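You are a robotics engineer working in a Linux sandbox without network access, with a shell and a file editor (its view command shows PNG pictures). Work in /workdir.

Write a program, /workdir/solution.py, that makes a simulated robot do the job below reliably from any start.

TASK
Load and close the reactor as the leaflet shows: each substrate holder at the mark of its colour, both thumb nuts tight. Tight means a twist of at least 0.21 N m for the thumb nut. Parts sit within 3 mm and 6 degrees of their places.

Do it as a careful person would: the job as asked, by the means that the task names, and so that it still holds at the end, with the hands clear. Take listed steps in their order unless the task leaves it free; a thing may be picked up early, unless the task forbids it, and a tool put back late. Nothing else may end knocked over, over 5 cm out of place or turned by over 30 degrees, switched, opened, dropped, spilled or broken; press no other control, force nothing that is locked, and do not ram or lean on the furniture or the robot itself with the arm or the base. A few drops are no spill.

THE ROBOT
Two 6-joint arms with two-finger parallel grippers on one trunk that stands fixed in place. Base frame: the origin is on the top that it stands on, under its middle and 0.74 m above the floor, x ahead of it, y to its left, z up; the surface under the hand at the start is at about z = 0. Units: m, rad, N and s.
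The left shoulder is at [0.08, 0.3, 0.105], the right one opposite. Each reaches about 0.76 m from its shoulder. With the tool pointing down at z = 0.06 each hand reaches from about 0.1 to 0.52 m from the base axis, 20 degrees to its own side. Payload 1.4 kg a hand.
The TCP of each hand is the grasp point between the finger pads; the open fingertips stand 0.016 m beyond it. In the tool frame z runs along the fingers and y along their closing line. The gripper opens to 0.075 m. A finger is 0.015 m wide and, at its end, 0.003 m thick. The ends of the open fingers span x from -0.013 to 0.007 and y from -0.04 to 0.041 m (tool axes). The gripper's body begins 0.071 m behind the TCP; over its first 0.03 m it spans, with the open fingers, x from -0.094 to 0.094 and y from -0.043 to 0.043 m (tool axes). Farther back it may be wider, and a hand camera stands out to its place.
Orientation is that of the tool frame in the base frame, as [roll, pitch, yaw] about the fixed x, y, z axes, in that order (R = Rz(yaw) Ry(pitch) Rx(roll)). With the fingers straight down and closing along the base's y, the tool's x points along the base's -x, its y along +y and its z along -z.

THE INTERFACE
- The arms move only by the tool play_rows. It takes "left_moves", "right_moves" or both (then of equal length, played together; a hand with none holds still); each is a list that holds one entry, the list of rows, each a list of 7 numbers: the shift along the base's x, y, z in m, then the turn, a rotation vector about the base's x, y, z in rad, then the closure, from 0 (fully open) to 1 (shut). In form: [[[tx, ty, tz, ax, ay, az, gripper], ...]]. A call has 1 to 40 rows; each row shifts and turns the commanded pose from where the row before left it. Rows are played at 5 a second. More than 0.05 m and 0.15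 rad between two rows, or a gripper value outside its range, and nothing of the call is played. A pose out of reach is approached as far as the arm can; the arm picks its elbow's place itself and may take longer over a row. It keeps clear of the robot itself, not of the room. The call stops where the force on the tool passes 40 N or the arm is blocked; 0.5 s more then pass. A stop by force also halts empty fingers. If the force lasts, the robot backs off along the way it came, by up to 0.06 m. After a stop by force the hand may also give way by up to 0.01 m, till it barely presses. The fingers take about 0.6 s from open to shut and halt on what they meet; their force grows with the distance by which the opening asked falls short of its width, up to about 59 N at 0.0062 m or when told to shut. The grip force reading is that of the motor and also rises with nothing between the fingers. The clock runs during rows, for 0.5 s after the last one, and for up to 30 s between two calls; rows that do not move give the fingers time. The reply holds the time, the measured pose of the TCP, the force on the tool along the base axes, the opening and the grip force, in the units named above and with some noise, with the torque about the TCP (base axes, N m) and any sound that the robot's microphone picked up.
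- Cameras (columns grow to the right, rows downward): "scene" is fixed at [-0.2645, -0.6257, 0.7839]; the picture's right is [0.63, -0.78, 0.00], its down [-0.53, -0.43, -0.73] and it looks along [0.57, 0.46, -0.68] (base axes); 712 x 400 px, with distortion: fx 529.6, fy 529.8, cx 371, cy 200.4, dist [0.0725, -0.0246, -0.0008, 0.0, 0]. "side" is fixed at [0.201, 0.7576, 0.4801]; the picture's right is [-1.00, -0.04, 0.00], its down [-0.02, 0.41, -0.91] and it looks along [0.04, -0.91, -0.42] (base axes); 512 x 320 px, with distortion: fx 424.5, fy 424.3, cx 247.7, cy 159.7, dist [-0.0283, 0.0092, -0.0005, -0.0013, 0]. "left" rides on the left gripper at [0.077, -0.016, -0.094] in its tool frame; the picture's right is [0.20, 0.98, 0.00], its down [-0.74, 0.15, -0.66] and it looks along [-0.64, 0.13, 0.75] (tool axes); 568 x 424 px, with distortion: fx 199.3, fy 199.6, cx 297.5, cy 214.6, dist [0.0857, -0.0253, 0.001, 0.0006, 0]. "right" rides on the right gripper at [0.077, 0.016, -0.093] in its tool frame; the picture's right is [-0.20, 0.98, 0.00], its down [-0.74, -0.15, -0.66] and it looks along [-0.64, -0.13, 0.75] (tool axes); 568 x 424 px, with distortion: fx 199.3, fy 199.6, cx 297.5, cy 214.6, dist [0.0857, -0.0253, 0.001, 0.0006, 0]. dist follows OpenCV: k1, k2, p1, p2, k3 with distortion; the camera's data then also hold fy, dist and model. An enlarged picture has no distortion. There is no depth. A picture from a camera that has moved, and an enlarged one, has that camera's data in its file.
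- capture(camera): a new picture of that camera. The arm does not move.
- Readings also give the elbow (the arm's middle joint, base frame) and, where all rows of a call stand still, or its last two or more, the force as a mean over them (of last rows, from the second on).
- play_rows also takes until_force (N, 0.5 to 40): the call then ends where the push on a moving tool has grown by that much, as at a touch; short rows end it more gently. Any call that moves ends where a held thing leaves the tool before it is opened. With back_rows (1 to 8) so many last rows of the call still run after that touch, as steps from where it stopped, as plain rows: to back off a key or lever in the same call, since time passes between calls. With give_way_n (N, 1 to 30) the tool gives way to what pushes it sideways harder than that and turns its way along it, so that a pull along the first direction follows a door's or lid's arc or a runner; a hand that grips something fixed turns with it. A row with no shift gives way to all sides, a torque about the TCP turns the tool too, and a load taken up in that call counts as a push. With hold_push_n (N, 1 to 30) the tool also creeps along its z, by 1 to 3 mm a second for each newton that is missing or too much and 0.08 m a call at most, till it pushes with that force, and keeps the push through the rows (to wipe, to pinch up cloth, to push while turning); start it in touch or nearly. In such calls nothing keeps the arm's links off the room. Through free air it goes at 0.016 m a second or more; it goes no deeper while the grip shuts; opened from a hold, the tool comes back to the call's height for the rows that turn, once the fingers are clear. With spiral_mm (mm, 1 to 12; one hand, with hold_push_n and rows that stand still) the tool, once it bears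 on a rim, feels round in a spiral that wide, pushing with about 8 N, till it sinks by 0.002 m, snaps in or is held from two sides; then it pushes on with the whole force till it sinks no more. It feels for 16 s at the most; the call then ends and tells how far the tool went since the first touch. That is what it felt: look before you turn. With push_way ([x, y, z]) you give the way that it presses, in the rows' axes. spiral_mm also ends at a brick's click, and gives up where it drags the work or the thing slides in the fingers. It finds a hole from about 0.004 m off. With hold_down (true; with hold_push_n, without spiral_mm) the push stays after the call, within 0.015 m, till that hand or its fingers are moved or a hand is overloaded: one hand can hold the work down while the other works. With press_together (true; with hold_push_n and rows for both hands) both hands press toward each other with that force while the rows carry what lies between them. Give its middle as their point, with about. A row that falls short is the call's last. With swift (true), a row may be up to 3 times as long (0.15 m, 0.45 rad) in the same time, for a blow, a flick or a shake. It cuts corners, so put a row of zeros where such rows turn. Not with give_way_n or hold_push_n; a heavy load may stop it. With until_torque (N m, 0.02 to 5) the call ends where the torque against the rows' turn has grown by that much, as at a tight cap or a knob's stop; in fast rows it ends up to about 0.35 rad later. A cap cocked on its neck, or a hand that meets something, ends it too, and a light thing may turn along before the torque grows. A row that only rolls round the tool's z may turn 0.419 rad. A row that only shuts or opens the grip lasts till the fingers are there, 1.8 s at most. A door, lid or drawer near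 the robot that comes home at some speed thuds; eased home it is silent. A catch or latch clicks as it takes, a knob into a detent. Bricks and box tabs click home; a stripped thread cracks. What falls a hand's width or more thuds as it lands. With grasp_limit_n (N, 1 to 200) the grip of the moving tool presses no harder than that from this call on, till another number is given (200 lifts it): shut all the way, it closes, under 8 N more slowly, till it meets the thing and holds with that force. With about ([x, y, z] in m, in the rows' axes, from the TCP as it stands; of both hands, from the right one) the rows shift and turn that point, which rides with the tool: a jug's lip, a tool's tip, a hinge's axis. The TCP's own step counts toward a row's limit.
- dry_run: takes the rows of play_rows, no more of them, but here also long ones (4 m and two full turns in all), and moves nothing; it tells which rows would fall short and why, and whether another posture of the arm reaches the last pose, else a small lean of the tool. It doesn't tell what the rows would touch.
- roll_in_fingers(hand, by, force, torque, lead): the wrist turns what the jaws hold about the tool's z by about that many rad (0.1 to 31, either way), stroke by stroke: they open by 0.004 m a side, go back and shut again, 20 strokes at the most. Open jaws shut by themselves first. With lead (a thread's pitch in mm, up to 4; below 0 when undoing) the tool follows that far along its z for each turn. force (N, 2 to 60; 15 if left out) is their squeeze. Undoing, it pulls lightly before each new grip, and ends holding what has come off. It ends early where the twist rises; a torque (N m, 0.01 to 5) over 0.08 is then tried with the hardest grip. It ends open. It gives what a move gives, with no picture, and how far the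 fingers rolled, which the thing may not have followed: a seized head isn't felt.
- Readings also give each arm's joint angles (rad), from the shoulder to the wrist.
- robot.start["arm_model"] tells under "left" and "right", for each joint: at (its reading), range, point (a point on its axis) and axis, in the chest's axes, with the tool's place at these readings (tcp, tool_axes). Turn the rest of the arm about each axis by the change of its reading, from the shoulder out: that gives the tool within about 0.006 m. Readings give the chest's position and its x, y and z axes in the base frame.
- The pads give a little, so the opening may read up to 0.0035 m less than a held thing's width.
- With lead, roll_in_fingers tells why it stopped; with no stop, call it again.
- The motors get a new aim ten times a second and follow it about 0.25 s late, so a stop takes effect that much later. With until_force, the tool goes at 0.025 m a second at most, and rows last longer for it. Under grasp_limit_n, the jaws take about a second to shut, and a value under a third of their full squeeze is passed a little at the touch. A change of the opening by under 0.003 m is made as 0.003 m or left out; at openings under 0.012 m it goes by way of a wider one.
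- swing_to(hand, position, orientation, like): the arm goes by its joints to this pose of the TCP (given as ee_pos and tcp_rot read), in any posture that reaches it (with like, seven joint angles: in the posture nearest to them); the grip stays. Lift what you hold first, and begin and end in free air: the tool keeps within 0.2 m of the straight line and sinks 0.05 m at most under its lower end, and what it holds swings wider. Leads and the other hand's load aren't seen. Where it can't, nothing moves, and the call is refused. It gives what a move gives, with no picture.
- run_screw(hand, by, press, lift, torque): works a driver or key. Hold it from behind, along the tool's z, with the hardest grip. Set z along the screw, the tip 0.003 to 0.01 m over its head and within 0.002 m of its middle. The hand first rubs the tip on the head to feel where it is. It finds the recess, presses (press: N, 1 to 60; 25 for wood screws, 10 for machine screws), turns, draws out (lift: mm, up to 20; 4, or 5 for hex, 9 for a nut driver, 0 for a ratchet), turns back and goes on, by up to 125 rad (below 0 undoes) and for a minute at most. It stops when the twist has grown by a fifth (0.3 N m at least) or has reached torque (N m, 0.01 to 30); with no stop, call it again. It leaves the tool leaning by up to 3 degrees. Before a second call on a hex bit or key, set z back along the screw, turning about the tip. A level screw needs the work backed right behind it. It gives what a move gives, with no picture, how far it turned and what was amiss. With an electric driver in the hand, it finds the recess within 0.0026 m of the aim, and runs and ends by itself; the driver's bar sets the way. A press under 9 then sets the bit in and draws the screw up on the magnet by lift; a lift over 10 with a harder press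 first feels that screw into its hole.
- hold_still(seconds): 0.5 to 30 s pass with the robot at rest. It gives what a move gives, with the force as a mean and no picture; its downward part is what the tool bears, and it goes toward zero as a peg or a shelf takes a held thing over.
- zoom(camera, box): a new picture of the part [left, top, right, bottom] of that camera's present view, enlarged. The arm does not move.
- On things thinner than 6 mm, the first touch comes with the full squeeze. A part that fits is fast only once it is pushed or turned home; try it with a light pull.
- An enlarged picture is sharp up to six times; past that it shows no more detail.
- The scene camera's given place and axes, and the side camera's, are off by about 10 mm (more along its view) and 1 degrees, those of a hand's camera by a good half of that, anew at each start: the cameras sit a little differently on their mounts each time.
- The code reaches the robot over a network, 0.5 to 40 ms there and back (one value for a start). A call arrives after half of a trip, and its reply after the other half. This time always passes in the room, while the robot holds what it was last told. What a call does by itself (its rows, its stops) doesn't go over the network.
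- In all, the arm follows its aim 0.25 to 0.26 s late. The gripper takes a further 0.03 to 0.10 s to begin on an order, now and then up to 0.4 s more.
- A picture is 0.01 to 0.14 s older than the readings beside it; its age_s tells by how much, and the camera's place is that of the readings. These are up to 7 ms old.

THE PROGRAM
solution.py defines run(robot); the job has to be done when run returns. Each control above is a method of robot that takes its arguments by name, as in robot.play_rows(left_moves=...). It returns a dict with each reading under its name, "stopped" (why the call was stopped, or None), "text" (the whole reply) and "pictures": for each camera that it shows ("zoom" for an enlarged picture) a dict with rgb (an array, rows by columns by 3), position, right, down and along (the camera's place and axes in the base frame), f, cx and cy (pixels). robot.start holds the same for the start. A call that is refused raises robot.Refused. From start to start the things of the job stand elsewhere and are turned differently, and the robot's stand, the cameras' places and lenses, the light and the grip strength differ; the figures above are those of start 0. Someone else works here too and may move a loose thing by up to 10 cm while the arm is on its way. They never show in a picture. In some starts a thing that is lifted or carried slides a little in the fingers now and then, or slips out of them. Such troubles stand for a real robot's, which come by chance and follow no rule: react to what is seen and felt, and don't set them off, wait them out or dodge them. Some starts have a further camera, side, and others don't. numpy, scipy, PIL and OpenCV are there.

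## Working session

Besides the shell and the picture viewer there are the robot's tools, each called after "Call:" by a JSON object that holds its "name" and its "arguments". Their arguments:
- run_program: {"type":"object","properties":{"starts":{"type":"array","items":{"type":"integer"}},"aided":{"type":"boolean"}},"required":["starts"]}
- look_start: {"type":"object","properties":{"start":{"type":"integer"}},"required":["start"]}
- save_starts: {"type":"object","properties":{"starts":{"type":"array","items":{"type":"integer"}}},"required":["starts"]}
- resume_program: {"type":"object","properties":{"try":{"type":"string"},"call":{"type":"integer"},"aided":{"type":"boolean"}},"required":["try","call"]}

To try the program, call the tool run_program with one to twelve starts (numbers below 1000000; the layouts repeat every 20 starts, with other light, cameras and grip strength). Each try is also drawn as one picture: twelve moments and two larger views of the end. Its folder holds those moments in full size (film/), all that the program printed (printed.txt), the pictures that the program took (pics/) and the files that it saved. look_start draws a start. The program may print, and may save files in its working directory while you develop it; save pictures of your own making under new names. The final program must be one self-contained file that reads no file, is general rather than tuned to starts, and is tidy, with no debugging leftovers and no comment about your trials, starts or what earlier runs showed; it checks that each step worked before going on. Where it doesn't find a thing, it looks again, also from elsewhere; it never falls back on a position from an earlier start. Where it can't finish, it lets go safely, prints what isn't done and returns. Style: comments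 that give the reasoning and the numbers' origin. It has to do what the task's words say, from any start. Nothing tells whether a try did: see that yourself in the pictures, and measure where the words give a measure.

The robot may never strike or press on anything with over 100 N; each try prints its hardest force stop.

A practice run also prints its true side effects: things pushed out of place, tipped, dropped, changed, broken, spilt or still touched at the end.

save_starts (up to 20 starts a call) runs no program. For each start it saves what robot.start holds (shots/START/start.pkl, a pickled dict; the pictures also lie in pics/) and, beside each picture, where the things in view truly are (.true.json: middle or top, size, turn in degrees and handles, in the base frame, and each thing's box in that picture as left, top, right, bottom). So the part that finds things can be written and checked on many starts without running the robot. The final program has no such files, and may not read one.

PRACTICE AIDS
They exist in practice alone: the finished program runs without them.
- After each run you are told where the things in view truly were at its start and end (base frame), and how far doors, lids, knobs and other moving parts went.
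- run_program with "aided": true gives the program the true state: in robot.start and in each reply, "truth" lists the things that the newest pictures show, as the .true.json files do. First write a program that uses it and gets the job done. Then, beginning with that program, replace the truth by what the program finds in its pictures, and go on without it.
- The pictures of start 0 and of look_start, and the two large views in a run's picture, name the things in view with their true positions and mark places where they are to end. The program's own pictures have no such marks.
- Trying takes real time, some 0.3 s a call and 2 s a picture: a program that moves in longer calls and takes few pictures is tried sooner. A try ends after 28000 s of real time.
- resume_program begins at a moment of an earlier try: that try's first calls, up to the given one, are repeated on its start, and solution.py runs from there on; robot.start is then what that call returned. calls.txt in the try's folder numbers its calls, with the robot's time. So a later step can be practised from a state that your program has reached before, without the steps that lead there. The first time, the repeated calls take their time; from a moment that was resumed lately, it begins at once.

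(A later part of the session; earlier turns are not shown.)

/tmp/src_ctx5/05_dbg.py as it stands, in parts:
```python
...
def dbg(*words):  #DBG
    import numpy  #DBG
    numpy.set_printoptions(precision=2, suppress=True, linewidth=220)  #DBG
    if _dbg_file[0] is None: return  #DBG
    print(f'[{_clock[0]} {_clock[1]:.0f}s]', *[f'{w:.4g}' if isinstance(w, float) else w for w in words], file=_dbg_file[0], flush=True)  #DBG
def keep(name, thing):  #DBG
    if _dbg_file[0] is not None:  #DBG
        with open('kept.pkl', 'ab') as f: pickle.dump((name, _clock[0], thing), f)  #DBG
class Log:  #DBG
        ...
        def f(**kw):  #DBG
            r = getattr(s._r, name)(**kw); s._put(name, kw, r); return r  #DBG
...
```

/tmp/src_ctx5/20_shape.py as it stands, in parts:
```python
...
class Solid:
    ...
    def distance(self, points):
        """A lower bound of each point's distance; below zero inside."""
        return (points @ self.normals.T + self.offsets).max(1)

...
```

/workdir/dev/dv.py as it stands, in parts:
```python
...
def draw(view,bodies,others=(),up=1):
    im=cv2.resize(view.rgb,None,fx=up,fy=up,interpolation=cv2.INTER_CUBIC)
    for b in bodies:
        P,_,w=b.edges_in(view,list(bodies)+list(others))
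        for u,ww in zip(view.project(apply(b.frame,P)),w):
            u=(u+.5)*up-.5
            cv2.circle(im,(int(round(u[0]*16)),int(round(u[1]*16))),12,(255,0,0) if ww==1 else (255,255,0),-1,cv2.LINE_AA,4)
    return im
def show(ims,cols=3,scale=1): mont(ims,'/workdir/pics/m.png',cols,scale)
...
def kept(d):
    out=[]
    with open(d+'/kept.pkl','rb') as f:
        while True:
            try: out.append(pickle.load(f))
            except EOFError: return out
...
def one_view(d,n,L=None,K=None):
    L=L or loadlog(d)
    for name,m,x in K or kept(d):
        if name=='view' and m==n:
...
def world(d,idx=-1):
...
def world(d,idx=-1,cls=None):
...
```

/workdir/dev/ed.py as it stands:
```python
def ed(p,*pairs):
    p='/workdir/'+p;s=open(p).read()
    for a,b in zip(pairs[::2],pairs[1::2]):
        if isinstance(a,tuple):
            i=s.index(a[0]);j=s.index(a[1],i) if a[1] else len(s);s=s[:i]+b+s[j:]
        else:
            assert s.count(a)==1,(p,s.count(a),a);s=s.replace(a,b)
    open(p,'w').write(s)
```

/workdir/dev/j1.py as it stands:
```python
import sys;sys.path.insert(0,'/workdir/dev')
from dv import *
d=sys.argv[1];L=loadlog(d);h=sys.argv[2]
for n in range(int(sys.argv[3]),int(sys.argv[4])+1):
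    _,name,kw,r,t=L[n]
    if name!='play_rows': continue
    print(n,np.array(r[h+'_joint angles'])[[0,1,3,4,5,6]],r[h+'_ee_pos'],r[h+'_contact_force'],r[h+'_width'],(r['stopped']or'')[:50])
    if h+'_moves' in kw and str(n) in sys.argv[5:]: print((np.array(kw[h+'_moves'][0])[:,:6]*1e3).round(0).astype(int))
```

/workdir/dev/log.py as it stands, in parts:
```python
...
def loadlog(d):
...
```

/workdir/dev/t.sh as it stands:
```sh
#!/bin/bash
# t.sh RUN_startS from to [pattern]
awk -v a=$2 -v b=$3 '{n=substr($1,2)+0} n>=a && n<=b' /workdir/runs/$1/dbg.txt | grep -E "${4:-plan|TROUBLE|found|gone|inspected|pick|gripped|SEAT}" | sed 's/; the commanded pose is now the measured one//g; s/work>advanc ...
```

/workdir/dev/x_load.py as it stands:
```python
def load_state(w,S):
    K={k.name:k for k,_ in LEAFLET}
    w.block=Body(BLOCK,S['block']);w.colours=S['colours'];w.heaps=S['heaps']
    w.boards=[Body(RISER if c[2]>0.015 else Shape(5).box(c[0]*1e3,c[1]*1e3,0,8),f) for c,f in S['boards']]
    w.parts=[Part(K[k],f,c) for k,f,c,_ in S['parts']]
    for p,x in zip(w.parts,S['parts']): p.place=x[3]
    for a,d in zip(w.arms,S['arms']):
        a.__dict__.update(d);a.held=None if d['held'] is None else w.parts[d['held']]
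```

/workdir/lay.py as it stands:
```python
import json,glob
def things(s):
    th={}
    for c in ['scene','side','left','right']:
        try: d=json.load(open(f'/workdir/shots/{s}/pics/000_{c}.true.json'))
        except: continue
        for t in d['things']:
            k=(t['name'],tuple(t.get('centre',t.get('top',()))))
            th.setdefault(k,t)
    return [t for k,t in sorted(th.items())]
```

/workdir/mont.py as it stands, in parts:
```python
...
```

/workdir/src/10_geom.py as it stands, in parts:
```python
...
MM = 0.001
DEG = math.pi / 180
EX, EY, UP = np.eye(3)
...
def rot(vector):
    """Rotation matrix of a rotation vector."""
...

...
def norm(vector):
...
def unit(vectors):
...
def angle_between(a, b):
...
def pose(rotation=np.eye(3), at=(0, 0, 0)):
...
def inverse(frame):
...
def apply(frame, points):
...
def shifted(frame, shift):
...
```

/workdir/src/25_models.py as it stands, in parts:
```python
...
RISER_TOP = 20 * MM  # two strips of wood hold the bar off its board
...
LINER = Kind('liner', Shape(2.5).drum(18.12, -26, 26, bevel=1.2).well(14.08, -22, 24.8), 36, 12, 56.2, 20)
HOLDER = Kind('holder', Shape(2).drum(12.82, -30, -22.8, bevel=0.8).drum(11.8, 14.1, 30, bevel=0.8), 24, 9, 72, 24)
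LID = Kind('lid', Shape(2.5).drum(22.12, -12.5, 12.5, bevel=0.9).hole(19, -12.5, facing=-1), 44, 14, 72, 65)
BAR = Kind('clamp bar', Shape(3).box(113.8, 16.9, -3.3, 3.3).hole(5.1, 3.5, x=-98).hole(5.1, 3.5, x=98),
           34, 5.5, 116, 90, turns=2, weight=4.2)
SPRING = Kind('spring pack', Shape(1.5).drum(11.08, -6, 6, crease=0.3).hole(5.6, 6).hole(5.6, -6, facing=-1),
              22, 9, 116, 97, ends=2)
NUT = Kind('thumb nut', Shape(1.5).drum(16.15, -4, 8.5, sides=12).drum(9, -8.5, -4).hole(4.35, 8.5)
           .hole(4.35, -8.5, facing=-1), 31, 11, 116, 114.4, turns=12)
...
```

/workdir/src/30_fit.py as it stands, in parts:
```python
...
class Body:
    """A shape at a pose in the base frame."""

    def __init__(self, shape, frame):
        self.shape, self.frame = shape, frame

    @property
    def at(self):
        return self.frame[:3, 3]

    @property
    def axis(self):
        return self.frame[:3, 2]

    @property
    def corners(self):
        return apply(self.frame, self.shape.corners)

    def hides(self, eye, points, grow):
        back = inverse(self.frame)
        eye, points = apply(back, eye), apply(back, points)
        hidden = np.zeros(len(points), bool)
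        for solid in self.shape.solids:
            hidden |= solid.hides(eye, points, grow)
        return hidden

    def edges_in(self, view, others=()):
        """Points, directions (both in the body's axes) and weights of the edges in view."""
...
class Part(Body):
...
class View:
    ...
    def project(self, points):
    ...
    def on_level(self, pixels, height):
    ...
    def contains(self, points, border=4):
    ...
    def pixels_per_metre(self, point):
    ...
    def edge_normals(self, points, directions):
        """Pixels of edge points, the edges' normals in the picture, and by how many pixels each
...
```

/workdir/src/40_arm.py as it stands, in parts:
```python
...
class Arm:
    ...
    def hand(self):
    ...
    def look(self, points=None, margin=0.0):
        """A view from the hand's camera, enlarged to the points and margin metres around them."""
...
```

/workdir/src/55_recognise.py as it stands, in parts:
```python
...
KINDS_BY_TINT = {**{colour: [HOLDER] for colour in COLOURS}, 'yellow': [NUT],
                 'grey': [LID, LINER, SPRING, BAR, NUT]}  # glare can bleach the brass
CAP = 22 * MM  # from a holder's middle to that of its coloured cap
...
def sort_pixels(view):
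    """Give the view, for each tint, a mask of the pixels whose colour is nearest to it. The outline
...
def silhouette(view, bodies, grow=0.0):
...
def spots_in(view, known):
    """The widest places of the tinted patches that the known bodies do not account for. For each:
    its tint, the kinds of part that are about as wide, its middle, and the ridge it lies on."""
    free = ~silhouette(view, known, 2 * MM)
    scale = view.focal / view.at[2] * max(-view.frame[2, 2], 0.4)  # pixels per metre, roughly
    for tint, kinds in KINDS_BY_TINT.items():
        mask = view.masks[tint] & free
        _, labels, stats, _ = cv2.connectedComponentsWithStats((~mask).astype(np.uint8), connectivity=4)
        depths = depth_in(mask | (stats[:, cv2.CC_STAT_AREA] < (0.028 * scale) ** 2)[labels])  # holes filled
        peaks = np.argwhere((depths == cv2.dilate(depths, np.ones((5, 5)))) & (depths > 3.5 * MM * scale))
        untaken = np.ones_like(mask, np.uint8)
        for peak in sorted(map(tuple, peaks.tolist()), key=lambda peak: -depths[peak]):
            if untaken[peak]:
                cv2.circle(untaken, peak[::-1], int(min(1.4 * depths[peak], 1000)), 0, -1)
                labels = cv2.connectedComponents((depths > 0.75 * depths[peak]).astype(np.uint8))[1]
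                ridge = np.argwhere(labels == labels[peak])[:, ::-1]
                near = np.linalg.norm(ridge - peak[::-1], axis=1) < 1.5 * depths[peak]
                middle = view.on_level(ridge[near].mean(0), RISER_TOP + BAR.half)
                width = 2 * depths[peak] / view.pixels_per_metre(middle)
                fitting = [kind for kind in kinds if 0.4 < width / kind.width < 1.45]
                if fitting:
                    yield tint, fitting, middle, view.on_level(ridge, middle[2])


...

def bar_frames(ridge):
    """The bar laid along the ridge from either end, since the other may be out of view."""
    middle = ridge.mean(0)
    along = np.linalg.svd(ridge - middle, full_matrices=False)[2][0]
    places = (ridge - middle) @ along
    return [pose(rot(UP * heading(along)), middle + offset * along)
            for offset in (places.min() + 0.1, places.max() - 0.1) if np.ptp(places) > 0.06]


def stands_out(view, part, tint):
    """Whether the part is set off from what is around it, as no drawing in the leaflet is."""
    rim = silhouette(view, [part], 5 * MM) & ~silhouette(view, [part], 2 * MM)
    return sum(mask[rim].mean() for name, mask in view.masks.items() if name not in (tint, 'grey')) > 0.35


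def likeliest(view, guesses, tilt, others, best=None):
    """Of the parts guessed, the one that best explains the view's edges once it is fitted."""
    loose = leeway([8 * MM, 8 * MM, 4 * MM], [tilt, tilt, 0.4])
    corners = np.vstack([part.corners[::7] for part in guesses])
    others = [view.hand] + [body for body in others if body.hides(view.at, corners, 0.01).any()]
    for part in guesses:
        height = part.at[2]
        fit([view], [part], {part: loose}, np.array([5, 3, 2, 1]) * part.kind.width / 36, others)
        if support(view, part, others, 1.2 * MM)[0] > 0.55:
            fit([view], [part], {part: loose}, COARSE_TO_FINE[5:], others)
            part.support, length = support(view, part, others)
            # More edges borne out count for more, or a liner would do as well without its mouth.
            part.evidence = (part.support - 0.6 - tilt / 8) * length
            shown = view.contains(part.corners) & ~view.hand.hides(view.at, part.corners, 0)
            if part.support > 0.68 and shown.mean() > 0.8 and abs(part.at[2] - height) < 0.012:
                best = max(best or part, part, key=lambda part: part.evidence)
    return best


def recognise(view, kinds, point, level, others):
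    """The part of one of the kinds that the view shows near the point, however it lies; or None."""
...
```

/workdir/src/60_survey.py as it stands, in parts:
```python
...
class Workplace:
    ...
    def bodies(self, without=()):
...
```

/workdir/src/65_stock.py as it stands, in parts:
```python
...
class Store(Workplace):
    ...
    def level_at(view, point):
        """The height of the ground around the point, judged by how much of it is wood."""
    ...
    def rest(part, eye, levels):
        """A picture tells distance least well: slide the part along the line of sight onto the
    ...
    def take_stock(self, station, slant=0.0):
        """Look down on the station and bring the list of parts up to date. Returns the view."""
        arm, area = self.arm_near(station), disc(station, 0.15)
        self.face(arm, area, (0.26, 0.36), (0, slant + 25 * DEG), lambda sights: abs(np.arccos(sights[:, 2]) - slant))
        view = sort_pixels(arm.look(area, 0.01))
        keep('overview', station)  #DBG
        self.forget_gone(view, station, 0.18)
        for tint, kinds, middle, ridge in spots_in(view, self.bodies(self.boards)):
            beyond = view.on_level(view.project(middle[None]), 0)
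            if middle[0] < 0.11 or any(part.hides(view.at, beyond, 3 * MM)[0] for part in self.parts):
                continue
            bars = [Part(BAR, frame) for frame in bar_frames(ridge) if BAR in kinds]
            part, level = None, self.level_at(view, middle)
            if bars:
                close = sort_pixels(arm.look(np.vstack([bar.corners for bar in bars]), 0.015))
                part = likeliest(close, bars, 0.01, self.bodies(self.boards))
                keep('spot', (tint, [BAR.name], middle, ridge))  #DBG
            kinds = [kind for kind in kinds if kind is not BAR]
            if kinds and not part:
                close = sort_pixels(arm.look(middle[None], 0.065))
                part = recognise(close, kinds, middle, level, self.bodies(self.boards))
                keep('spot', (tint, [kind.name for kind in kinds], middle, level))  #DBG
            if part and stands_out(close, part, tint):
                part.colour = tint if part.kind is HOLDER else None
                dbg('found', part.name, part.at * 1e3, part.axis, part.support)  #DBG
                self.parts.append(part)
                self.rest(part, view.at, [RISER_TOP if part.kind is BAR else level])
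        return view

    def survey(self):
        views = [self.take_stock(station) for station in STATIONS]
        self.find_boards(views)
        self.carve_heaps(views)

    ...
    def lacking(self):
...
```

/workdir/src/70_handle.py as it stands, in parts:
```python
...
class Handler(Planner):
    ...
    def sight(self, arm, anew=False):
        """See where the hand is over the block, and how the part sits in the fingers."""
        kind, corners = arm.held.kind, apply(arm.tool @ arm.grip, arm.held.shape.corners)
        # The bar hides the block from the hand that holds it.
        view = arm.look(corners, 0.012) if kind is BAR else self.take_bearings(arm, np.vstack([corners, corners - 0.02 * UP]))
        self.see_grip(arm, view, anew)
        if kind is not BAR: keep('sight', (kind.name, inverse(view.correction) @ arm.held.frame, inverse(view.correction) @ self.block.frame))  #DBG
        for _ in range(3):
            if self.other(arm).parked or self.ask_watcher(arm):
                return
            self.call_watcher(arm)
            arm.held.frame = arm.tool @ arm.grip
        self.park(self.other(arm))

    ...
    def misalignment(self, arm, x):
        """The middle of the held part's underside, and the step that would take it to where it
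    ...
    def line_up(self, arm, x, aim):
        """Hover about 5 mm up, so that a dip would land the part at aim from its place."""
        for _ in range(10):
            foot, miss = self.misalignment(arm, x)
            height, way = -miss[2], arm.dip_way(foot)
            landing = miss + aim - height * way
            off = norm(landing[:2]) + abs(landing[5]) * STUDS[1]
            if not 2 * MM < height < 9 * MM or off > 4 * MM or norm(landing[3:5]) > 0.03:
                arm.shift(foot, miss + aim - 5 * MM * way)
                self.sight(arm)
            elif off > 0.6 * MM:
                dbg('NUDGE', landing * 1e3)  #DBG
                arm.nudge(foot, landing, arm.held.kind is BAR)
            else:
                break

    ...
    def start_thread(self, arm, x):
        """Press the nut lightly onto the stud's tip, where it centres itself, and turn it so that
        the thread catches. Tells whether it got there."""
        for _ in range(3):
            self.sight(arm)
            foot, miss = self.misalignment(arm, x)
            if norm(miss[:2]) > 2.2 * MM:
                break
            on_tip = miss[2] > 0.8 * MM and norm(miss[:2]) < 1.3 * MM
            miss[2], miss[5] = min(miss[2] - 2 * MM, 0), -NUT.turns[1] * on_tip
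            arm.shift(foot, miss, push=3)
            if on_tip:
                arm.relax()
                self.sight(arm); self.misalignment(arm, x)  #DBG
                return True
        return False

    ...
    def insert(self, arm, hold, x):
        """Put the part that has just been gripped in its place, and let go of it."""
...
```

```bash
cd /workdir && cat > dev/j7.py <<'EOF'
"""j7.py RUN s:call ... believed miss (mm) and truth at each dip and after"""
import sys,re,numpy as np
for a in sys.argv[2:]:
    s,n0=a.split(':');o=[];last='';on=0
    for l in open(f'/workdir/runs/{sys.argv[1]}_start{s}/dbg.txt'):
        w=l.split()
        if len(w)<3 or not w[0][1:].isdigit(): continue
        if w[2]=='miss':
            v=np.array(l.split('[')[2].split(']')[0].split(),float);t=re.findall(r'\(\[(.*?)\], (\d+)',l)
            t=min([np.array(eval(x[0]))*1e3 for x in t],key=lambda x:-x[2]) if t else [0,0,0]
            last='%.1f,%.1f,%.1f(%d,%d,%d)'%(*v[:3],*np.round(t))
            if on: o.append(last)
        if int(w[0][1:])<int(n0): continue
        if w[2]=='DIP': o.append('\n  DIP '+last+' >');on=1
        if w[2]=='NUDGE' or (on and len(o)>3 and not any('DIP' in x for x in o[-3:])): on=0
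        if w[2]=='fingers': o.append('END '+last);break
    print(a,' '.join(o))
EOF
python dev/j7.py 030 79:164 79:404 73:633 70:948 75:858 63:639 65:664 77:665 77:855
```

```text
79:164 
  DIP -2.5,2.3,-5.7(318,-101,88) > -2.7,2.3,0.2(318,-101,82) -2.7,2.3,-1.4(318,-101,84) -0.2,-0.4,-1.8(316,-99,84) 
  DIP -1.1,2.3,-11.8(316,-101,94) > -0.5,3.2,-0.2(316,-102,82) -1.6,1.9,-8.6(316,-100,90) 
  DIP 0.4,1.2,-5.9(314,-99,87) > -0.7,1.4,1.4(315,-99,80) -1.2,0.3,24.3(315,-99,57) -0.8,0.5,34.9(315,-99,46) END -0.8,0.9,34.9(315,-98,46)
79:404 
  DIP 0.5,2.5,-7.3(315,-100,110) > -1.4,2.5,-0.1(316,-101,102) -1.0,2.1,-5.5(316,-100,107) 
  DIP -1.9,3.1,-9.1(317,-101,111) > -3.1,4.8,0.5(318,-103,102) -1.2,0.3,-3.7(315,-99,105) 
  DIP 0.2,0.5,-6.4(313,-99,107) > -0.6,0.8,4.2(314,-99,97) -1.1,-0.9,28.4(315,-98,72) -0.5,-0.2,48.3(315,-97,54) END -1.9,2.7,48.9(316,-99,54)
73:633 
  DIP 1.4,2.5,-0.2(0,0,0) > 4.1,2.7,1.4(213,40,122) 0.4,2.3,3.7(0,0,0) 1.2,2.0,-3.6(0,0,0) 
  DIP 1.2,3.1,-3.0(0,0,0) > 0.7,3.5,3.8(0,0,0) 1.0,3.1,2.3(0,0,0) 0.7,4.8,-5.6(0,0,0) 
  DIP 0.4,0.6,-5.8(0,0,0) > -2.0,0.3,5.8(0,0,0) 1.1,0.5,18.9(0,0,0) -1.5,-0.4,18.9(0,0,0) END -0.6,0.8,19.1(0,0,0)
70:948 
  DIP -0.3,-0.0,-5.0(451,-243,130) > -2.1,1.5,2.4(452,-244,123) -1.6,1.3,-0.1(451,-244,125) 0.6,-1.2,-6.0(450,-242,131) 
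  DIP 0.4,0.5,-5.0(450,-242,130) > -2.1,1.0,2.4(452,-243,123) -1.1,1.4,1.0(452,-243,123) 1.1,-0.6,-5.0(451,-243,129) 
  DIP 0.3,0.5,-6.1(451,-244,130) > -0.4,-0.1,1.5(452,-243,123) -1.6,1.2,1.5(452,-243,123) END -1.6,1.2,1.5(452,-243,123)
75:858 
  DIP 0.5,0.6,-6.1(271,-186,131) > 0.5,0.2,0.1(272,-186,124) 0.5,0.1,0.1(272,-185,124) 1.2,-1.3,-0.5(272,-185,124) 
  DIP 0.5,0.7,-6.5(272,-188,131) > -2.3,0.6,0.9(274,-186,123) 1.7,0.0,-7.2(273,-186,132) 
  DIP 0.6,0.7,-8.1(273,-187,132) > 0.1,0.5,2.7(274,-186,123) 0.8,-1.1,3.0(274,-186,123) END 0.8,-1.1,3.0(274,-186,123)
63:639 
  DIP -1.3,-1.4,-8.7(300,6,132) > -3.5,-2.1,1.8(301,8,121) -3.2,-3.2,-9.1(299,8,131) 1.6,-2.5,-5.5(295,8,127) 
  DIP -0.0,0.8,-6.7(296,5,128) > 0.1,0.5,7.5(296,5,113) -0.6,0.9,17.1(296,4,103) -0.3,1.0,17.1(296,4,103) END -0.4,1.0,17.0(296,4,103)
65:664 
  DIP 0.7,-0.0,-7.9(248,-82,131) > 2.5,-1.0,1.1(248,-81,122) 0.9,0.3,-7.7(250,-83,131) 0.9,0.3,-7.7(250,-83,131) 
  DIP 0.9,0.3,-7.7(250,-83,131) > -0.4,-0.8,7.7(251,-82,115) -0.5,0.6,19.3(250,-84,103) 1.1,1.1,18.8(251,-83,103) END -1.0,0.1,19.6(251,-83,103)
77:665 
  DIP 1.6,-2.9,-2.3(372,-206,123) > 1.2,-3.0,2.5(372,-206,118) 2.7,-2.8,-0.9(371,-206,121) 0.5,-0.2,-4.1(373,-209,125) 
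  DIP 0.4,-0.2,-4.2(373,-208,125) > -0.2,-1.9,7.6(374,-207,113) -0.2,-2.1,20.9(374,-207,100) -0.4,-2.2,25.9(374,-207,95) END -0.7,-2.6,26.5(375,-207,95)
77:855 
  DIP -0.2,-0.5,-2.9(391,-301,128) > -0.7,-0.8,-1.5(392,-303,124) -0.8,-0.1,-0.4(392,-303,123) -1.2,0.0,-0.7(392,-303,123) 
  DIP 0.7,-0.1,-8.1(390,-304,129) > -0.1,0.6,1.1(393,-303,123) -2.3,-0.1,1.2(393,-303,123) END -2.3,-0.1,1.2(393,-303,123)
```

```bash
cd /workdir && W=140 dev/t.sh 030_start79 136 165 "steer|NUDGE|miss|bearings" | sed 's/ F \[.*//; s/\[(.*//; s/\.[0-9]*//g; s/ [0-9]*s\]//' | head -44; python dev/j1.py runs/030_start79 right 160 164
```

```text
[137 steer 8 left [-0 -1 7 -4 -0 -1] [-0 0 -1] trim [-2 2 -3 5 -1 -4]
[139 steer 5 left [-4 1 -2 2 2 -5] [ 0 1 -0] trim [-5 3 -5 7 -1 -8]
[140 steer 3 left [ 0 1 5 -4 2 0] [-0 0 -2] trim [-5 3 -5 7 -1 -7]
[141 steer 3 left [ 0 1 5 -6 2 0] [-0 0 -2] trim [-5 3 -2 3 -1 -7]
[142 steer 3 left [ 0 1 4 -2 2 0] [-0 0 -1] trim [-5 3 1 1 -1 -7]
[143 miss [-109 -250 48 3 -0 0 ] 
[144 steer 6 left [ 1 -6 -12 3 -0 2] [ 2 -0 5] trim [-5 -1 -8 4 -1 -7]
[146 steer 4 left [ 1 -1 -8 2 0 2] [ 0 -1 2] trim [ 2 -7 -5 2 -2 1]
[148 bearings left 0 [-2 -0 -0 -3 6 -0]
[148 miss [ -1 -2 -9 -36 19 -0 ] 
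[149 steer 3 left [-5 3 -5 0 -3 -2] [2 0 0] trim [-2 -4 -9 2 -4 -1]
[151 bearings left 0 [ 0 0 0 -0 -0 2]
[151 miss [ 3 1 -4 3 7 0 ] 
[151 NUDGE [ 3 1 0 -3 1 0 ]
[152 steer 6 left [-2 0 0 1 0 -2 ] [ 0 0 -0] trim [-2 -4 -9 3 -3 -1]
[152 miss [ 0 1 -2 -3 23 0 ] 
[152 NUDGE [ 0 0 0 -7 19 0 ]
[153 steer 6 left [-2 -1 4 -4 0 0 ] [ 0 0 -0] trim [-2 -4 -9 -0 -3 -1]
[153 miss [ 0 0 -2 -9 24 -0 ] 
[153 NUDGE [ 1 0 0 -13 20 -0 ]
[154 steer 6 left [ 2 0 5 -1 0 -2 ] [-1 0 -1] trim [-2 -4 -9 -1 -3 -1]
[154 miss [-1 0 -3 -8 30 0 ] 
[154 NUDGE [ -1 0 0 -14 24 0 ]
[155 steer 6 left [ 2 1 2 5 0 -1 ] [-1 0 -1] trim [-2 -4 -9 3 -3 -1]
[155 miss [-2 1 -5 -2 30 -0 ] 
[155 NUDGE [ -2 0 0 -11 22 -0 ]
[156 steer 6 left [ 2 -1 5 -8 -1 0 ] [-0 -1 -0] trim [-2 -4 -9 -3 -3 -1]
[156 miss [-0 -1 -5 -9 20 0 ] 
[156 NUDGE [ -0 -1 0 -18 10 0 ]
[157 steer 6 left [-2 1 9 5 2 -4 ] [-1 2 -3] trim [-2 -4 -9 1 -1 -1]
[157 miss [ -1 4 -10 9 25 0 ] 
[158 steer 3 left [-1 -0 3 2 -2 -5] [-0 1 -0] trim [-3 -4 -7 3 -3 -5]
[160 bearings left 0 [ 0 0 -0 1 -0 1]
[160 miss [-0 1 -5 10 10 -0 ] 
[160 NUDGE [-0 1 0 1 1 -0 ]
[161 steer 6 left [ 2 -1 16 -6 1 3 ] [-1 0 -4] trim [-3 -4 -7 -2 -2 -5]
[161 miss [-2 1 -9 11 16 0 ] 
[162 steer 3 left [ 1 -0 0 9 -0 2] [-1 1 -0] trim [-3 -4 -6 5 -3 -5]
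[164 bearings left 0 [ 0 0 -0 -0 0 -0]
[164 miss [-2 2 -5 14 15 0 ] 
[165 steer 4 left [-1 9 9 -4 2 0 ] [-0 1 -6] trim [-3 -4 -6 5 -3 -5]
161 [-0.69 -0.35  1.66  1.46  1.57  0.01] [0.2121, -0.4255, 0.2347] [0.8, 0.9, -1.1] 0.075 
162 [-0.69 -0.35  1.66  1.46  1.57  0.01] [0.2121, -0.4255, 0.2348] [0.1, -0.7, -0.5] 0.075 
```

```bash
cd /workdir && cat > /tmp/e6.py <<'EOF'
import sys;sys.path.insert(0,'dev')
from ed import ed
ed('src/70_handle.py','''Hover about 5 mm up''','''Hover about 6 mm up''',"        for _ in range(10):\n            foot, miss","        for tolerance in np.linspace(0.5, 1.2, 16) * MM:\n            foot, miss",
"2 * MM < height < 9 * MM","3 * MM < height < 10 * MM","miss + aim - 5 * MM * way","miss + aim - 6 * MM * way","elif off > 0.6 * MM:","elif off > tolerance:",
"""        for _ in range(3):
            self.sight(arm)
            foot, miss = self.misalignment(arm, x)
            if norm(miss[:2]) > 2.2""","""        for depth in (0.8 * MM, 0, -1 * MM):  # once it has been pressed, the height seen matters less
            self.sight(arm)
            foot, miss = self.misalignment(arm, x)
            if norm(miss[:2]) > 2.2""","on_tip = miss[2] > 0.8 * MM and","on_tip = miss[2] > depth and")
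ed('src/55_recognise.py',('def bar_frames','def stands_out'),'')
s=open('src/55_recognise.py').read().rstrip('\n')+'''


def edge_maps(view, known):
    """For eight directions, how distinct an edge runs past each pixel, other than those of known bodies."""
    unexplained = (~silhouette(view, [view.hand], 2 * MM)).astype(np.uint8)
    for body in known:
        for pixel in view.project(apply(body.frame, body.edges_in(view, known)[0])).round().astype(int).tolist():
            cv2.circle(unexplained, pixel, round(2.5 * MM * view.pixels_per_metre(body.at)), 0, -1)
    right, down = (cv2.Sobel(view.light, -1, *order, scale=1 / 8) / (2 * np.sqrt(view.light.mean(2, keepdims=True) + 25))
                   for order in ((1, 0), (0, 1)))
    slopes = np.array([np.linalg.norm(right * math.cos(angle) + down * math.sin(angle), axis=2)
                       for angle in np.arange(8) * math.pi / 8])
    slopes = np.maximum(slopes - np.roll(slopes, 4, axis=0) - 0.7, 0) * unexplained
    return np.array([cv2.dilate(slope / (slope + 1.5), np.ones((3, 3))) for slope in slopes])


def sweep(view, maps, part, shifts):
    """Give the part that one of the shifts with which it meets the most edges. Returns their share."""
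    points, directions, weights = part.edges_in(view)
    points = apply(part.frame, points)
    normals = view.edge_normals(points, directions @ part.frame[:3, :3].T)[1]
    ways = np.round(np.arctan2(normals[:, 1], normals[:, 0]) * 8 / math.pi).astype(int) % 8
    pixels = np.clip(view.project(points + shifts[:, None]).round(), 0, view.size - 1).astype(int)
    shares = maps[ways, pixels[..., 1], pixels[..., 0]] @ weights / (weights.sum() + 20)
    part.frame = shifted(part.frame, shifts[shares.argmax()])
    return shares.max()


# Heights (mm) of the bar's middle, and its slopes: on the ground or its strips of wood,
# on top of the block, and propped up on something.
BAR_RESTS = ([(height, 0) for height in (4, 13, 24, 60, 94)] + [(94, slope) for slope in (-12, 12)]
             + [(7 + 1.9 * abs(slope), slope) for slope in range(-42, 43, 6) if slope])


def find_bar(view, known):
    """Lay the bar against each long straight edge in the view; returns it where it fits, or None."""
    maps, guesses = edge_maps(view, known), []
    edges = cv2.Canny(cv2.GaussianBlur(view.rgb, (0, 0), 1.0), 15, 30) * (maps.max(0) > 0.3)
    least = int(0.07 * view.pixels_per_metre(view.on_level(view.size / 2, 0)))
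    lines = cv2.HoughLinesP(edges, 1, DEG / 4, least // 2, minLineLength=least, maxLineGap=least // 5)
    lines = [] if lines is None else sorted(lines.reshape(-1, 2, 2), key=lambda ends: -norm(ends[1] - ends[0]))
    for ends, (height, slope), side in itertools.product(lines[:30], BAR_RESTS, (-1, 1)):
        a, b = view.on_level(ends, height * MM + BAR.half)
        toward = view.at - (a + b) / 2
        along = unit(unit(b - a) + math.tan(slope * DEG) * toward / toward[2])
        across = unit(np.cross(UP, along))
        bar = Part(BAR, pose(np.c_[along, across, np.cross(along, across)], (a + b) / 2)
                   @ pose(at=(0, side * BAR.width / 2, -BAR.half)))
        guesses.append((sweep(view, maps, bar, np.outer(np.arange(-0.08, 0.08, 3 * MM), along)), bar))
    guesses.sort(key=lambda guess: -guess[0])
    dbg('bar lines', len(lines), np.array([share for share, _ in guesses[:6]]))  #DBG
    view.guesses = guesses  #DBG
    return likeliest(view, [bar for share, bar in guesses[:10] if share > 0.3], 0.1, known)


'''
open('src/55_recognise.py','w').write(s)
EOF
python /tmp/e6.py
cat > dev/k1.py <<'EOF'
"""bar finder on recorded overviews: k1.py run:from:to ..."""
import sys;sys.path.insert(0,'/workdir/dev')
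from dv import *
import multiprocessing
def one(a):
    d,lo,hi=a.split(':');d='runs/'+d;L=loadlog(d);K=kept(d);S=[n for name,n,x in K if name=='state'];o=[]
    for n in [n for name,n,x in K if name=='overview' and int(lo)<=n<=int(hi)]:
        w=world(d,max(i for i,m in enumerate(S) if m<=n));v=sort_pixels(one_view(d,n,L,K));t0=time.time()
        known=[b for b in w.bodies() if getattr(b,'kind',None) is not BAR]
        b=find_bar(v,known);T=[t for m in range(n-3,n+1) for t in L[m][3].get('truth') or [] if t['name']=='clamp bar'];seen=''
        if T:
            tb=Part(BAR,pose(rot(UP*T[-1]['yaw']*DEG),T[-1]['centre']));seen='*'*int(v.contains(tb.corners).all() and not v.hand.hides(v.at,tb.corners,0).any())
        o.append(f'{n}{seen}:{v.guesses[0][0] if v.guesses else 0:.2f}'+(f' {b.support:.2f} {(b.at*1e3).round().astype(int)} t{angle_between(b.axis,UP)/DEG:.0f}' if b else ''))
    return f'{a} {time.time()-t0:.1f}s '+' | '.join(o)
if __name__=='__main__': print('\n'.join(multiprocessing.Pool(2).map(one,sys.argv[1:],1)))
EOF
OMP_NUM_THREADS=1 python dev/k1.py 030_start62:530:730 030_start79:729:880
```

```text
030_start62:530:730 1.3s 538*:0.91 0.81 [321  70   6] t3 | 553*:0.87 0.87 [322  69   7] t3 | 595:0.84 | 611*:0.85 | 630:0.87 | 649:0.59 | 651:0.77 | 657:0.69 | 660:0.73 | 666:0.69 | 668:0.77 | 679:0.66 | 692:0.61 | 699*:0.61 0.69 [337 -33  20] t6 | 710*:0.68 0.72 [338 -51   5] t4 | 714:0.73 | 718*:0.84 0.96 [319  68   6] t1
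030_start79:729:880 1.5s 735*:0.90 1.00 [ 470 -295    5] t2 | 738*:0.90 0.92 [ 470 -295    5] t3 | 743:0.82 | 750:0.74 | 752:0.81 | 755:0.86 | 765:0.57 | 768:0.73 | 770:0.78 | 780:0.59 | 784:0.62 | 786:0.74 | 796:0.55 | 805*:0.88 0.92 [ 467 -293    7] t2 | 812*:0.87 0.93 [ 468 -295    8] t3 | 823*:0.87 | 828:0.71 | 841:0.69 | 846:0.75 | 849:0.64 | 852:0.61 | 854:0.77 | 856:0.61 | 861:0.65 | 867:0.75 | 869:0.63 | 871:0.61
```

```bash
cd /workdir && cat > dev/k2.py <<'EOF'
import sys;sys.path.insert(0,'/workdir/dev')
from dv import *
ims=[]
for a in sys.argv[1:]:
    d,n=a.split(':');n=int(n);d='runs/'+d;L=loadlog(d);K=kept(d);S=[n for name,n,x in K if name=='state']
    w=world(d,max(i for i,m in enumerate(S) if m<=n));v=sort_pixels(one_view(d,n,L,K));known=[b for b in w.bodies() if getattr(b,'kind',None) is not BAR]
    b=find_bar(v,known);ims+=[draw(v,[b or v.guesses[0][1]]),np.dstack([(edge_maps(v,known).max(0)*255).astype(np.uint8)]*3)]
show(ims,4,.65)
EOF
python dev/k2.py 030_start62:611 030_start62:710 030_start79:823 030_start79:770
```

```text
(no output)
```

View /workdir/pics/m.png

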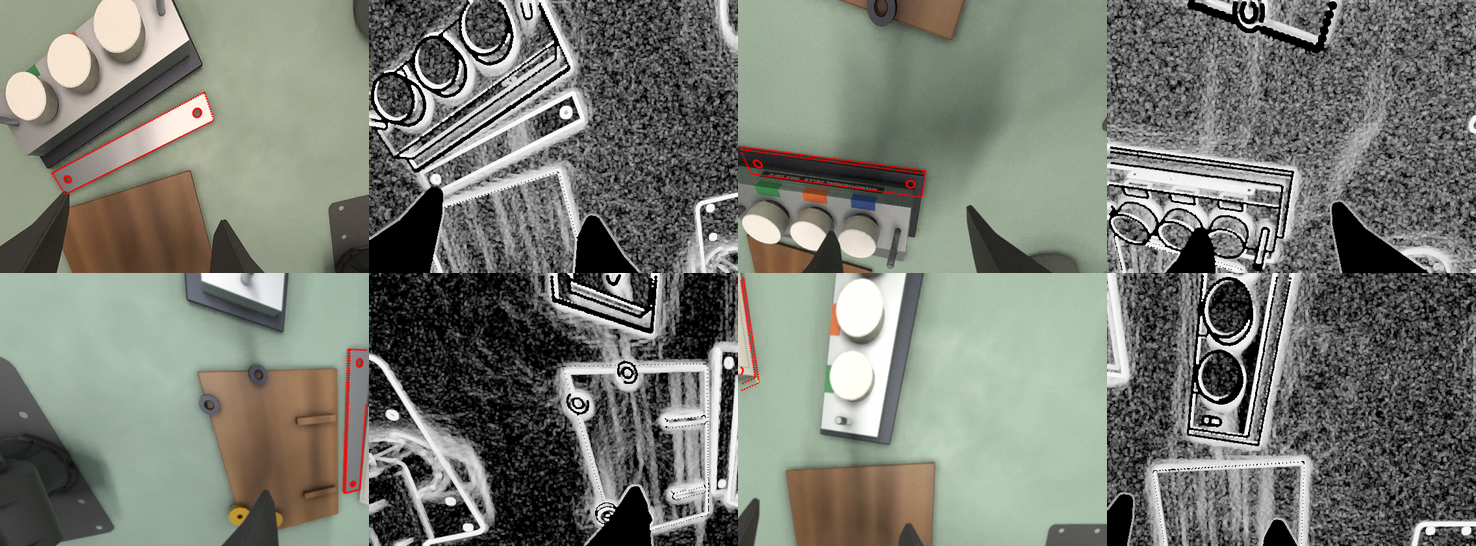

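```bash
cd /workdir && cat > /tmp/e7.py <<'EOF'
import sys;sys.path.insert(0,'dev')
from ed import ed
ed('src/55_recognise.py',("    slopes = np.maximum(slopes - np.roll","\n\ndef sweep"),
'''    steepest = slopes.max(0)
    ridge = steepest > 0.75 * cv2.dilate(steepest, np.ones((5, 5)))
    slopes = np.maximum(slopes - 2 * np.roll(slopes, 4, axis=0) - 2 * np.median(steepest), 0) * ridge * unexplained
    return np.array([cv2.dilate(slope / (slope + 3), np.ones((3, 3))) for slope in slopes])
''',
'def sweep(view, maps, part, shifts):\n    """Give the part that one of the shifts with which it meets the most edges. Returns their share."""',
'def sweep(view, maps, part, shifts):\n    """Give the part that one of the shifts with which it meets the most edges. Returns their share."""',
"""    shares = maps[ways, pixels[..., 1], pixels[..., 0]] @ weights / (weights.sum() + 20)
""","""    shares = maps[ways, pixels[..., 1], pixels[..., 0]] @ weights / (weights.sum() + 1)
    shares *= np.minimum(view.contains(part.corners + shifts[:, None]).mean(1), view.contains(part.corners).mean()) > 0.7
""")
EOF
python /tmp/e7.py; OMP_NUM_THREADS=1 python dev/k1.py 030_start62:530:730 030_start79:729:880; python dev/k2.py 030_start62:611 030_start62:710
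```

```text
multiprocessing.pool.RemoteTraceback: 
"""
Traceback (most recent call last):
  File "/workdir/dev/k1.py", line 10, in one
    b=find_bar(v,known);T=[t for m in range(n-3,n+1) for t in L[m][3].get('truth') or [] if t['name']=='clamp bar'];seen=''
  File "/workdir/src/55_recognise.py", line 187, in find_bar
    return likeliest(view, [bar for share, bar in guesses[:10] if share > 0.3], 0.1, known)
  File "/workdir/src/55_recognise.py", line 102, in likeliest
    corners = np.vstack([part.corners[::7] for part in guesses])
ValueError: need at least one array to concatenate
"""

The above exception was the direct cause of the following exception:

Traceback (most recent call last):
  File "/workdir/dev/k1.py", line 15, in <module>
    if __name__=='__main__': print('\n'.join(multiprocessing.Pool(2).map(one,sys.argv[1:],1)))
                                             ~~~~~~~~~~~~~~~~~~~~~~~~~~~^^^^^^^^^^^^^^^^^^^^
ValueError: need at least one array to concatenate
```

```bash
cd /workdir && cat > /tmp/e8.py <<'EOF'
import sys;sys.path.insert(0,'dev')
from ed import ed
ed('src/55_recognise.py','''def find_bar(view, known):
    """Lay the bar against each long straight edge in the view; returns it where it fits, or None."""''',
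'''def bar_guesses(view, known):
    """Lay the bar against each long straight edge in the view; returns it in the poses that fit best."""''',
"    return likeliest(view, [bar for share, bar in guesses[:10] if share > 0.3], 0.1, known)\n","    return [bar for share, bar in guesses[:8] if share > max(0.42, 0.85 * guesses[0][0])]\n")
ed('dev/k1.py',"b=find_bar(v,known);","G=bar_guesses(v,known);b=G and likeliest(v,G,.1,known);","w.bodies() if","w.bodies(w.boards) if")
ed('dev/k2.py',"b=find_bar(v,known);","G=bar_guesses(v,known);b=G and likeliest(v,G,.1,known);","w.bodies() if","w.bodies(w.boards) if")
EOF
python /tmp/e8.py; OMP_NUM_THREADS=1 python dev/k1.py 030_start62:530:730 030_start79:729:880 030_start76:950:1100 030_start{67,68,70,77}:0:140 029_start47:0:140 2>&1 | tail -8 | sed 's/:0\./:/g; s/ | /|/g; s/  */ /g'
```

```text
030_start62:530:730 0.9s 538*:88 0.80 [321 70 6] t3|553*:75 0.87 [322 69 7] t3|595:51|611*:89|630:42|649:34|651:57|657:36|660:48|666:29|668:49|679:26|692:18|699*:48|710*:40|714:45|718*:75 0.95 [319 67 4] t1
030_start79:729:880 0.7s 735*:88 1.00 [ 470 -295 5] t2|738*:88 0.88 [ 471 -295 4] t8|743:32|750:59|752:43|755:48|765:31|768:50|770:45|780:44|784:36|786:26|796:51|805*:77 0.90 [ 469 -293 5] t2|812*:71 0.93 [ 468 -295 8] t3|823*:77|828:54|841:29|846:44|849:37|852:35|854:37|856:47|861:42|867:30|869:25|871:20
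030_start76:950:1100 1.1s 1045*:67 0.82 [489 -55 94] t1|1051:52 0.70 [482 -74 4] t3|1063:50|1066:41|1072:64|1080:38|1086:28|1093:41|1096:40
030_start67:0:140 1.1s 63:47|76:55|78:42|85:37|90:45|95:41|102:39|110:22|112:66|122*:93 1.00 [ 389 -283 22] t1|127:56|131:52
030_start68:0:140 0.8s 67:31|77:56|83:41|88:35|95:26|104:16|118:46|126:34|129:81|133*:94 0.99 [ 400 -330 24] t4|137:59 0.93 [351 -48 29] t11|140:41
030_start70:0:140 0.9s 62:28|71:34|76:21|79:42|81:16|94:18|114*:96 1.00 [ 393 -445 22] t3|127:52|131:71|133:61|139:46
030_start77:0:140 0.9s 69:32|78:39|83:27|86:52|93:24|104:25|129*:84 1.00 [ 386 -492 25] t5|138:75
029_start47:0:140 1.8s 68:46|76:47|78:30|85:34|89:39|93:42|99:32|106:45|119:64|132*:94 1.00 [ 391 -282 26] t5|138:58
```

```bash
cd /workdir && cat > /tmp/e9.py <<'EOF'
import sys;sys.path.insert(0,'dev')
from ed import ed
ed('src/55_recognise.py',"max(0.42, 0.85","max(0.58, 0.85",
"    shares *= np.minimum(view.contains(part.corners + shifts[:, None]).mean(1), view.contains(part.corners).mean()) > 0.7\n",
"    shares *= np.minimum(view.contains(part.dots + shifts[:, None]).mean(1), view.contains(part.dots).mean()) > 0.7\n",
"shown = view.contains(part.corners) & ~view.hand.hides(view.at, part.corners, 0)","shown = view.contains(part.dots) & ~view.hand.hides(view.at, part.dots, 0)",
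"    corners = np.vstack([part.corners[::7] for part in guesses])\n    others = [view.hand] + [body for body in others if body.hides(view.at, corners, 0.01).any()]",
"    dots = np.vstack([part.dots[::5] for part in guesses])\n    others = [view.hand] + [body for body in others if body.hides(view.at, dots, 0.01).any()]",
"    guesses.sort(key=lambda guess: -guess[0])\n","    guesses = [guess for guess in sorted(guesses, key=lambda guess: -guess[0])[:60] if not guess[1].is_buried(known)]\n")
ed('src/30_fit.py','''    def hides(self, eye, points, grow):
        back''','''    @property
    def dots(self):
        """Some sixty points spread over the surface."""
        skin = self.shape.skin
        return apply(self.frame, skin[np.linspace(0, len(skin) - 1, 61).astype(int)])

    def is_buried(self, others):
        """Whether it lies deeper in one of the others than an error of height could explain."""
        return any((solid.distance(apply(inverse(body.frame), self.dots + 8 * MM * UP)) < -2 * MM).mean() > 0.1
                   for body in others for solid in body.shape.solids)

    def hides(self, eye, points, grow):
        back''')
ed('src/65_stock.py',("        for tint, kinds, middle, ridge in","    def survey"),'''        known = self.bodies(self.boards)
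        bars = bar_guesses(view, known) if self.lacking()[BAR, None] else []
        if bars:
            bar = likeliest(sort_pixels(arm.look(bars[0].corners, 0.03)), bars, 0.1, known)
            keep('spot', ('grey', [BAR.name], bars[0].at, 0))  #DBG
            if bar and bar.support > 0.75 and not bar.is_buried(known):
                dbg('found', bar.name, bar.at * 1e3, bar.axis, bar.support)  #DBG
                self.parts.append(bar)
        for tint, kinds, middle in spots_in(view, self.bodies(self.boards)):
            beyond = view.on_level(view.project(middle[None]), 0)
            if middle[0] < 0.11 or any(part.hides(view.at, beyond, 3 * MM)[0] for part in self.parts):
                continue
            close, level = sort_pixels(arm.look(middle[None], 0.065)), self.level_at(view, middle)
            part = recognise(close, kinds, middle, level, self.bodies(self.boards))
            keep('spot', (tint, [kind.name for kind in kinds], middle, level))  #DBG
            if part and stands_out(close, part, tint):
                part.colour = tint if part.kind is HOLDER else None
                dbg('found', part.name, part.at * 1e3, part.axis, part.support)  #DBG
                self.parts.append(part)
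                self.rest(part, view.at, [level])
        return view

''')
ed('src/55_recognise.py',"[LID, LINER, SPRING, BAR, NUT]","[LID, LINER, SPRING, NUT]","its tint, the kinds of part that are about as wide, its middle, and the ridge it lies on.","its tint, the kinds of part that are about as wide, and its middle.",
"yield tint, fitting, middle, view.on_level(ridge, middle[2])","yield tint, fitting, middle","view.on_level(ridge[near].mean(0), RISER_TOP + BAR.half)","view.on_level(ridge[near].mean(0), 23 * MM)  # about the height of a part's middle")
EOF
python /tmp/e9.py
for s in 67 68 73 75 79; do echo "== $s"; grep -E "plan|TROUBLE|found|gone|inspected|pick " runs/030_start$s/dbg.txt | grep -B1 -A1 -E "TROUBLE.*(not where|not lie|no clear way for the left)" | grep -v "^--" | sed 's/work>advance>//; s/  */ /g; s/array//g; s/\([0-9][0-9]\)\.[0-9]*/\1/g; s/ [0-9]*s\]//; s/move_part>//' | cut -c1-90 | head -14; done
```

```text
== 67
[450 pick green holder 0.9087 [ 0.56 -1. 0.13 1.28 -0.08 -2.37]
[467 TROUBLE the green holder is not where it was inspect
[471 gone [('spring pack', ([0.32, 0.41, 0.01]))]
[507 pick green holder 0.9578 [ 0.97 -0.59 0.43 -0.58 -0.11 0.32]
[548 TROUBLE the lid is not where it was inspect
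[553 found lid [419 230 17] [-0. 0. 1.] 0.9858
[685 pick clamp bar 0.536 [ 2.49 -5.8 0.11 0.38 0.71 -80]
[685 TROUBLE the clamp bar does not lie as it did pick
[689 inspected clamp bar [ 389 -295 15] [-0.09 -0.03 1. ] 0.7932
[692 pick clamp bar 0.5079 [-1.59 -5.41 1.25 1.19 -0.15 -3.45]
[692 TROUBLE the clamp bar does not lie as it did pick
[698 inspected clamp bar [ 392 -297 14] [ 0. -0.02 1. ] 0.7865
[701 pick clamp bar 0.4977 [ -6.53 -4.23 0.94 0.8 -0.1 -12]
[701 TROUBLE the clamp bar does not lie as it did pick
== 68
[649 pick spring pack 0.05529 [-4.07 -2.35 -0.11 0.01 -0.01 -0. ]
[649 TROUBLE the spring pack does not lie as it did pick
[658 TROUBLE the spring pack is not where it was inspect
[668 found spring pack [ 314 -332 12] [-0. 0. 1.] 1
== 73
[145 pick liner 1 [ 0.48 0.43 0.97 -3.48 -2.63 -0.44]
[186 TROUBLE the liner is not where it was inspect
[192 found liner [363 250 29] [-0. 0. 1.] 0.9884
[716 pick spring pack 0.2533 [-5.4 -0.99 -0.08 -0.08 -0.15 0.03]
[716 TROUBLE the spring pack does not lie as it did pick
[720 inspected spring pack [ 247 -265 14] [-0. -0. 1.] 0.9968
== 75
[372 pick green holder 0.8542 [-1.13 0.11 0.3 0.61 -1.03 0.3 ]
[421 TROUBLE the lid is not where it was inspect
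[426 found lid [378 158 17] [-0.04 -0.17 0.98] 1
[717 pick thumb nut 0.9868 [-0.2 0.2 -0.09 -1.23 0.13 0.36]
[724 TROUBLE no clear way for the left arm insert>dip_in>call_watcher>face>go_to_first
[739 inspected thumb nut [248 122 16] [0. 0. 1.] 0.9923
== 79
[247 pick liner 0.1304 [-0.99 3.77 0.05 -0. -0.13 0.02]
[247 TROUBLE the liner does not lie as it did pick
[256 TROUBLE the liner is not where it was inspect
[261 found liner [404 168 31] [ 0. -0. 1.] 0.9105
```

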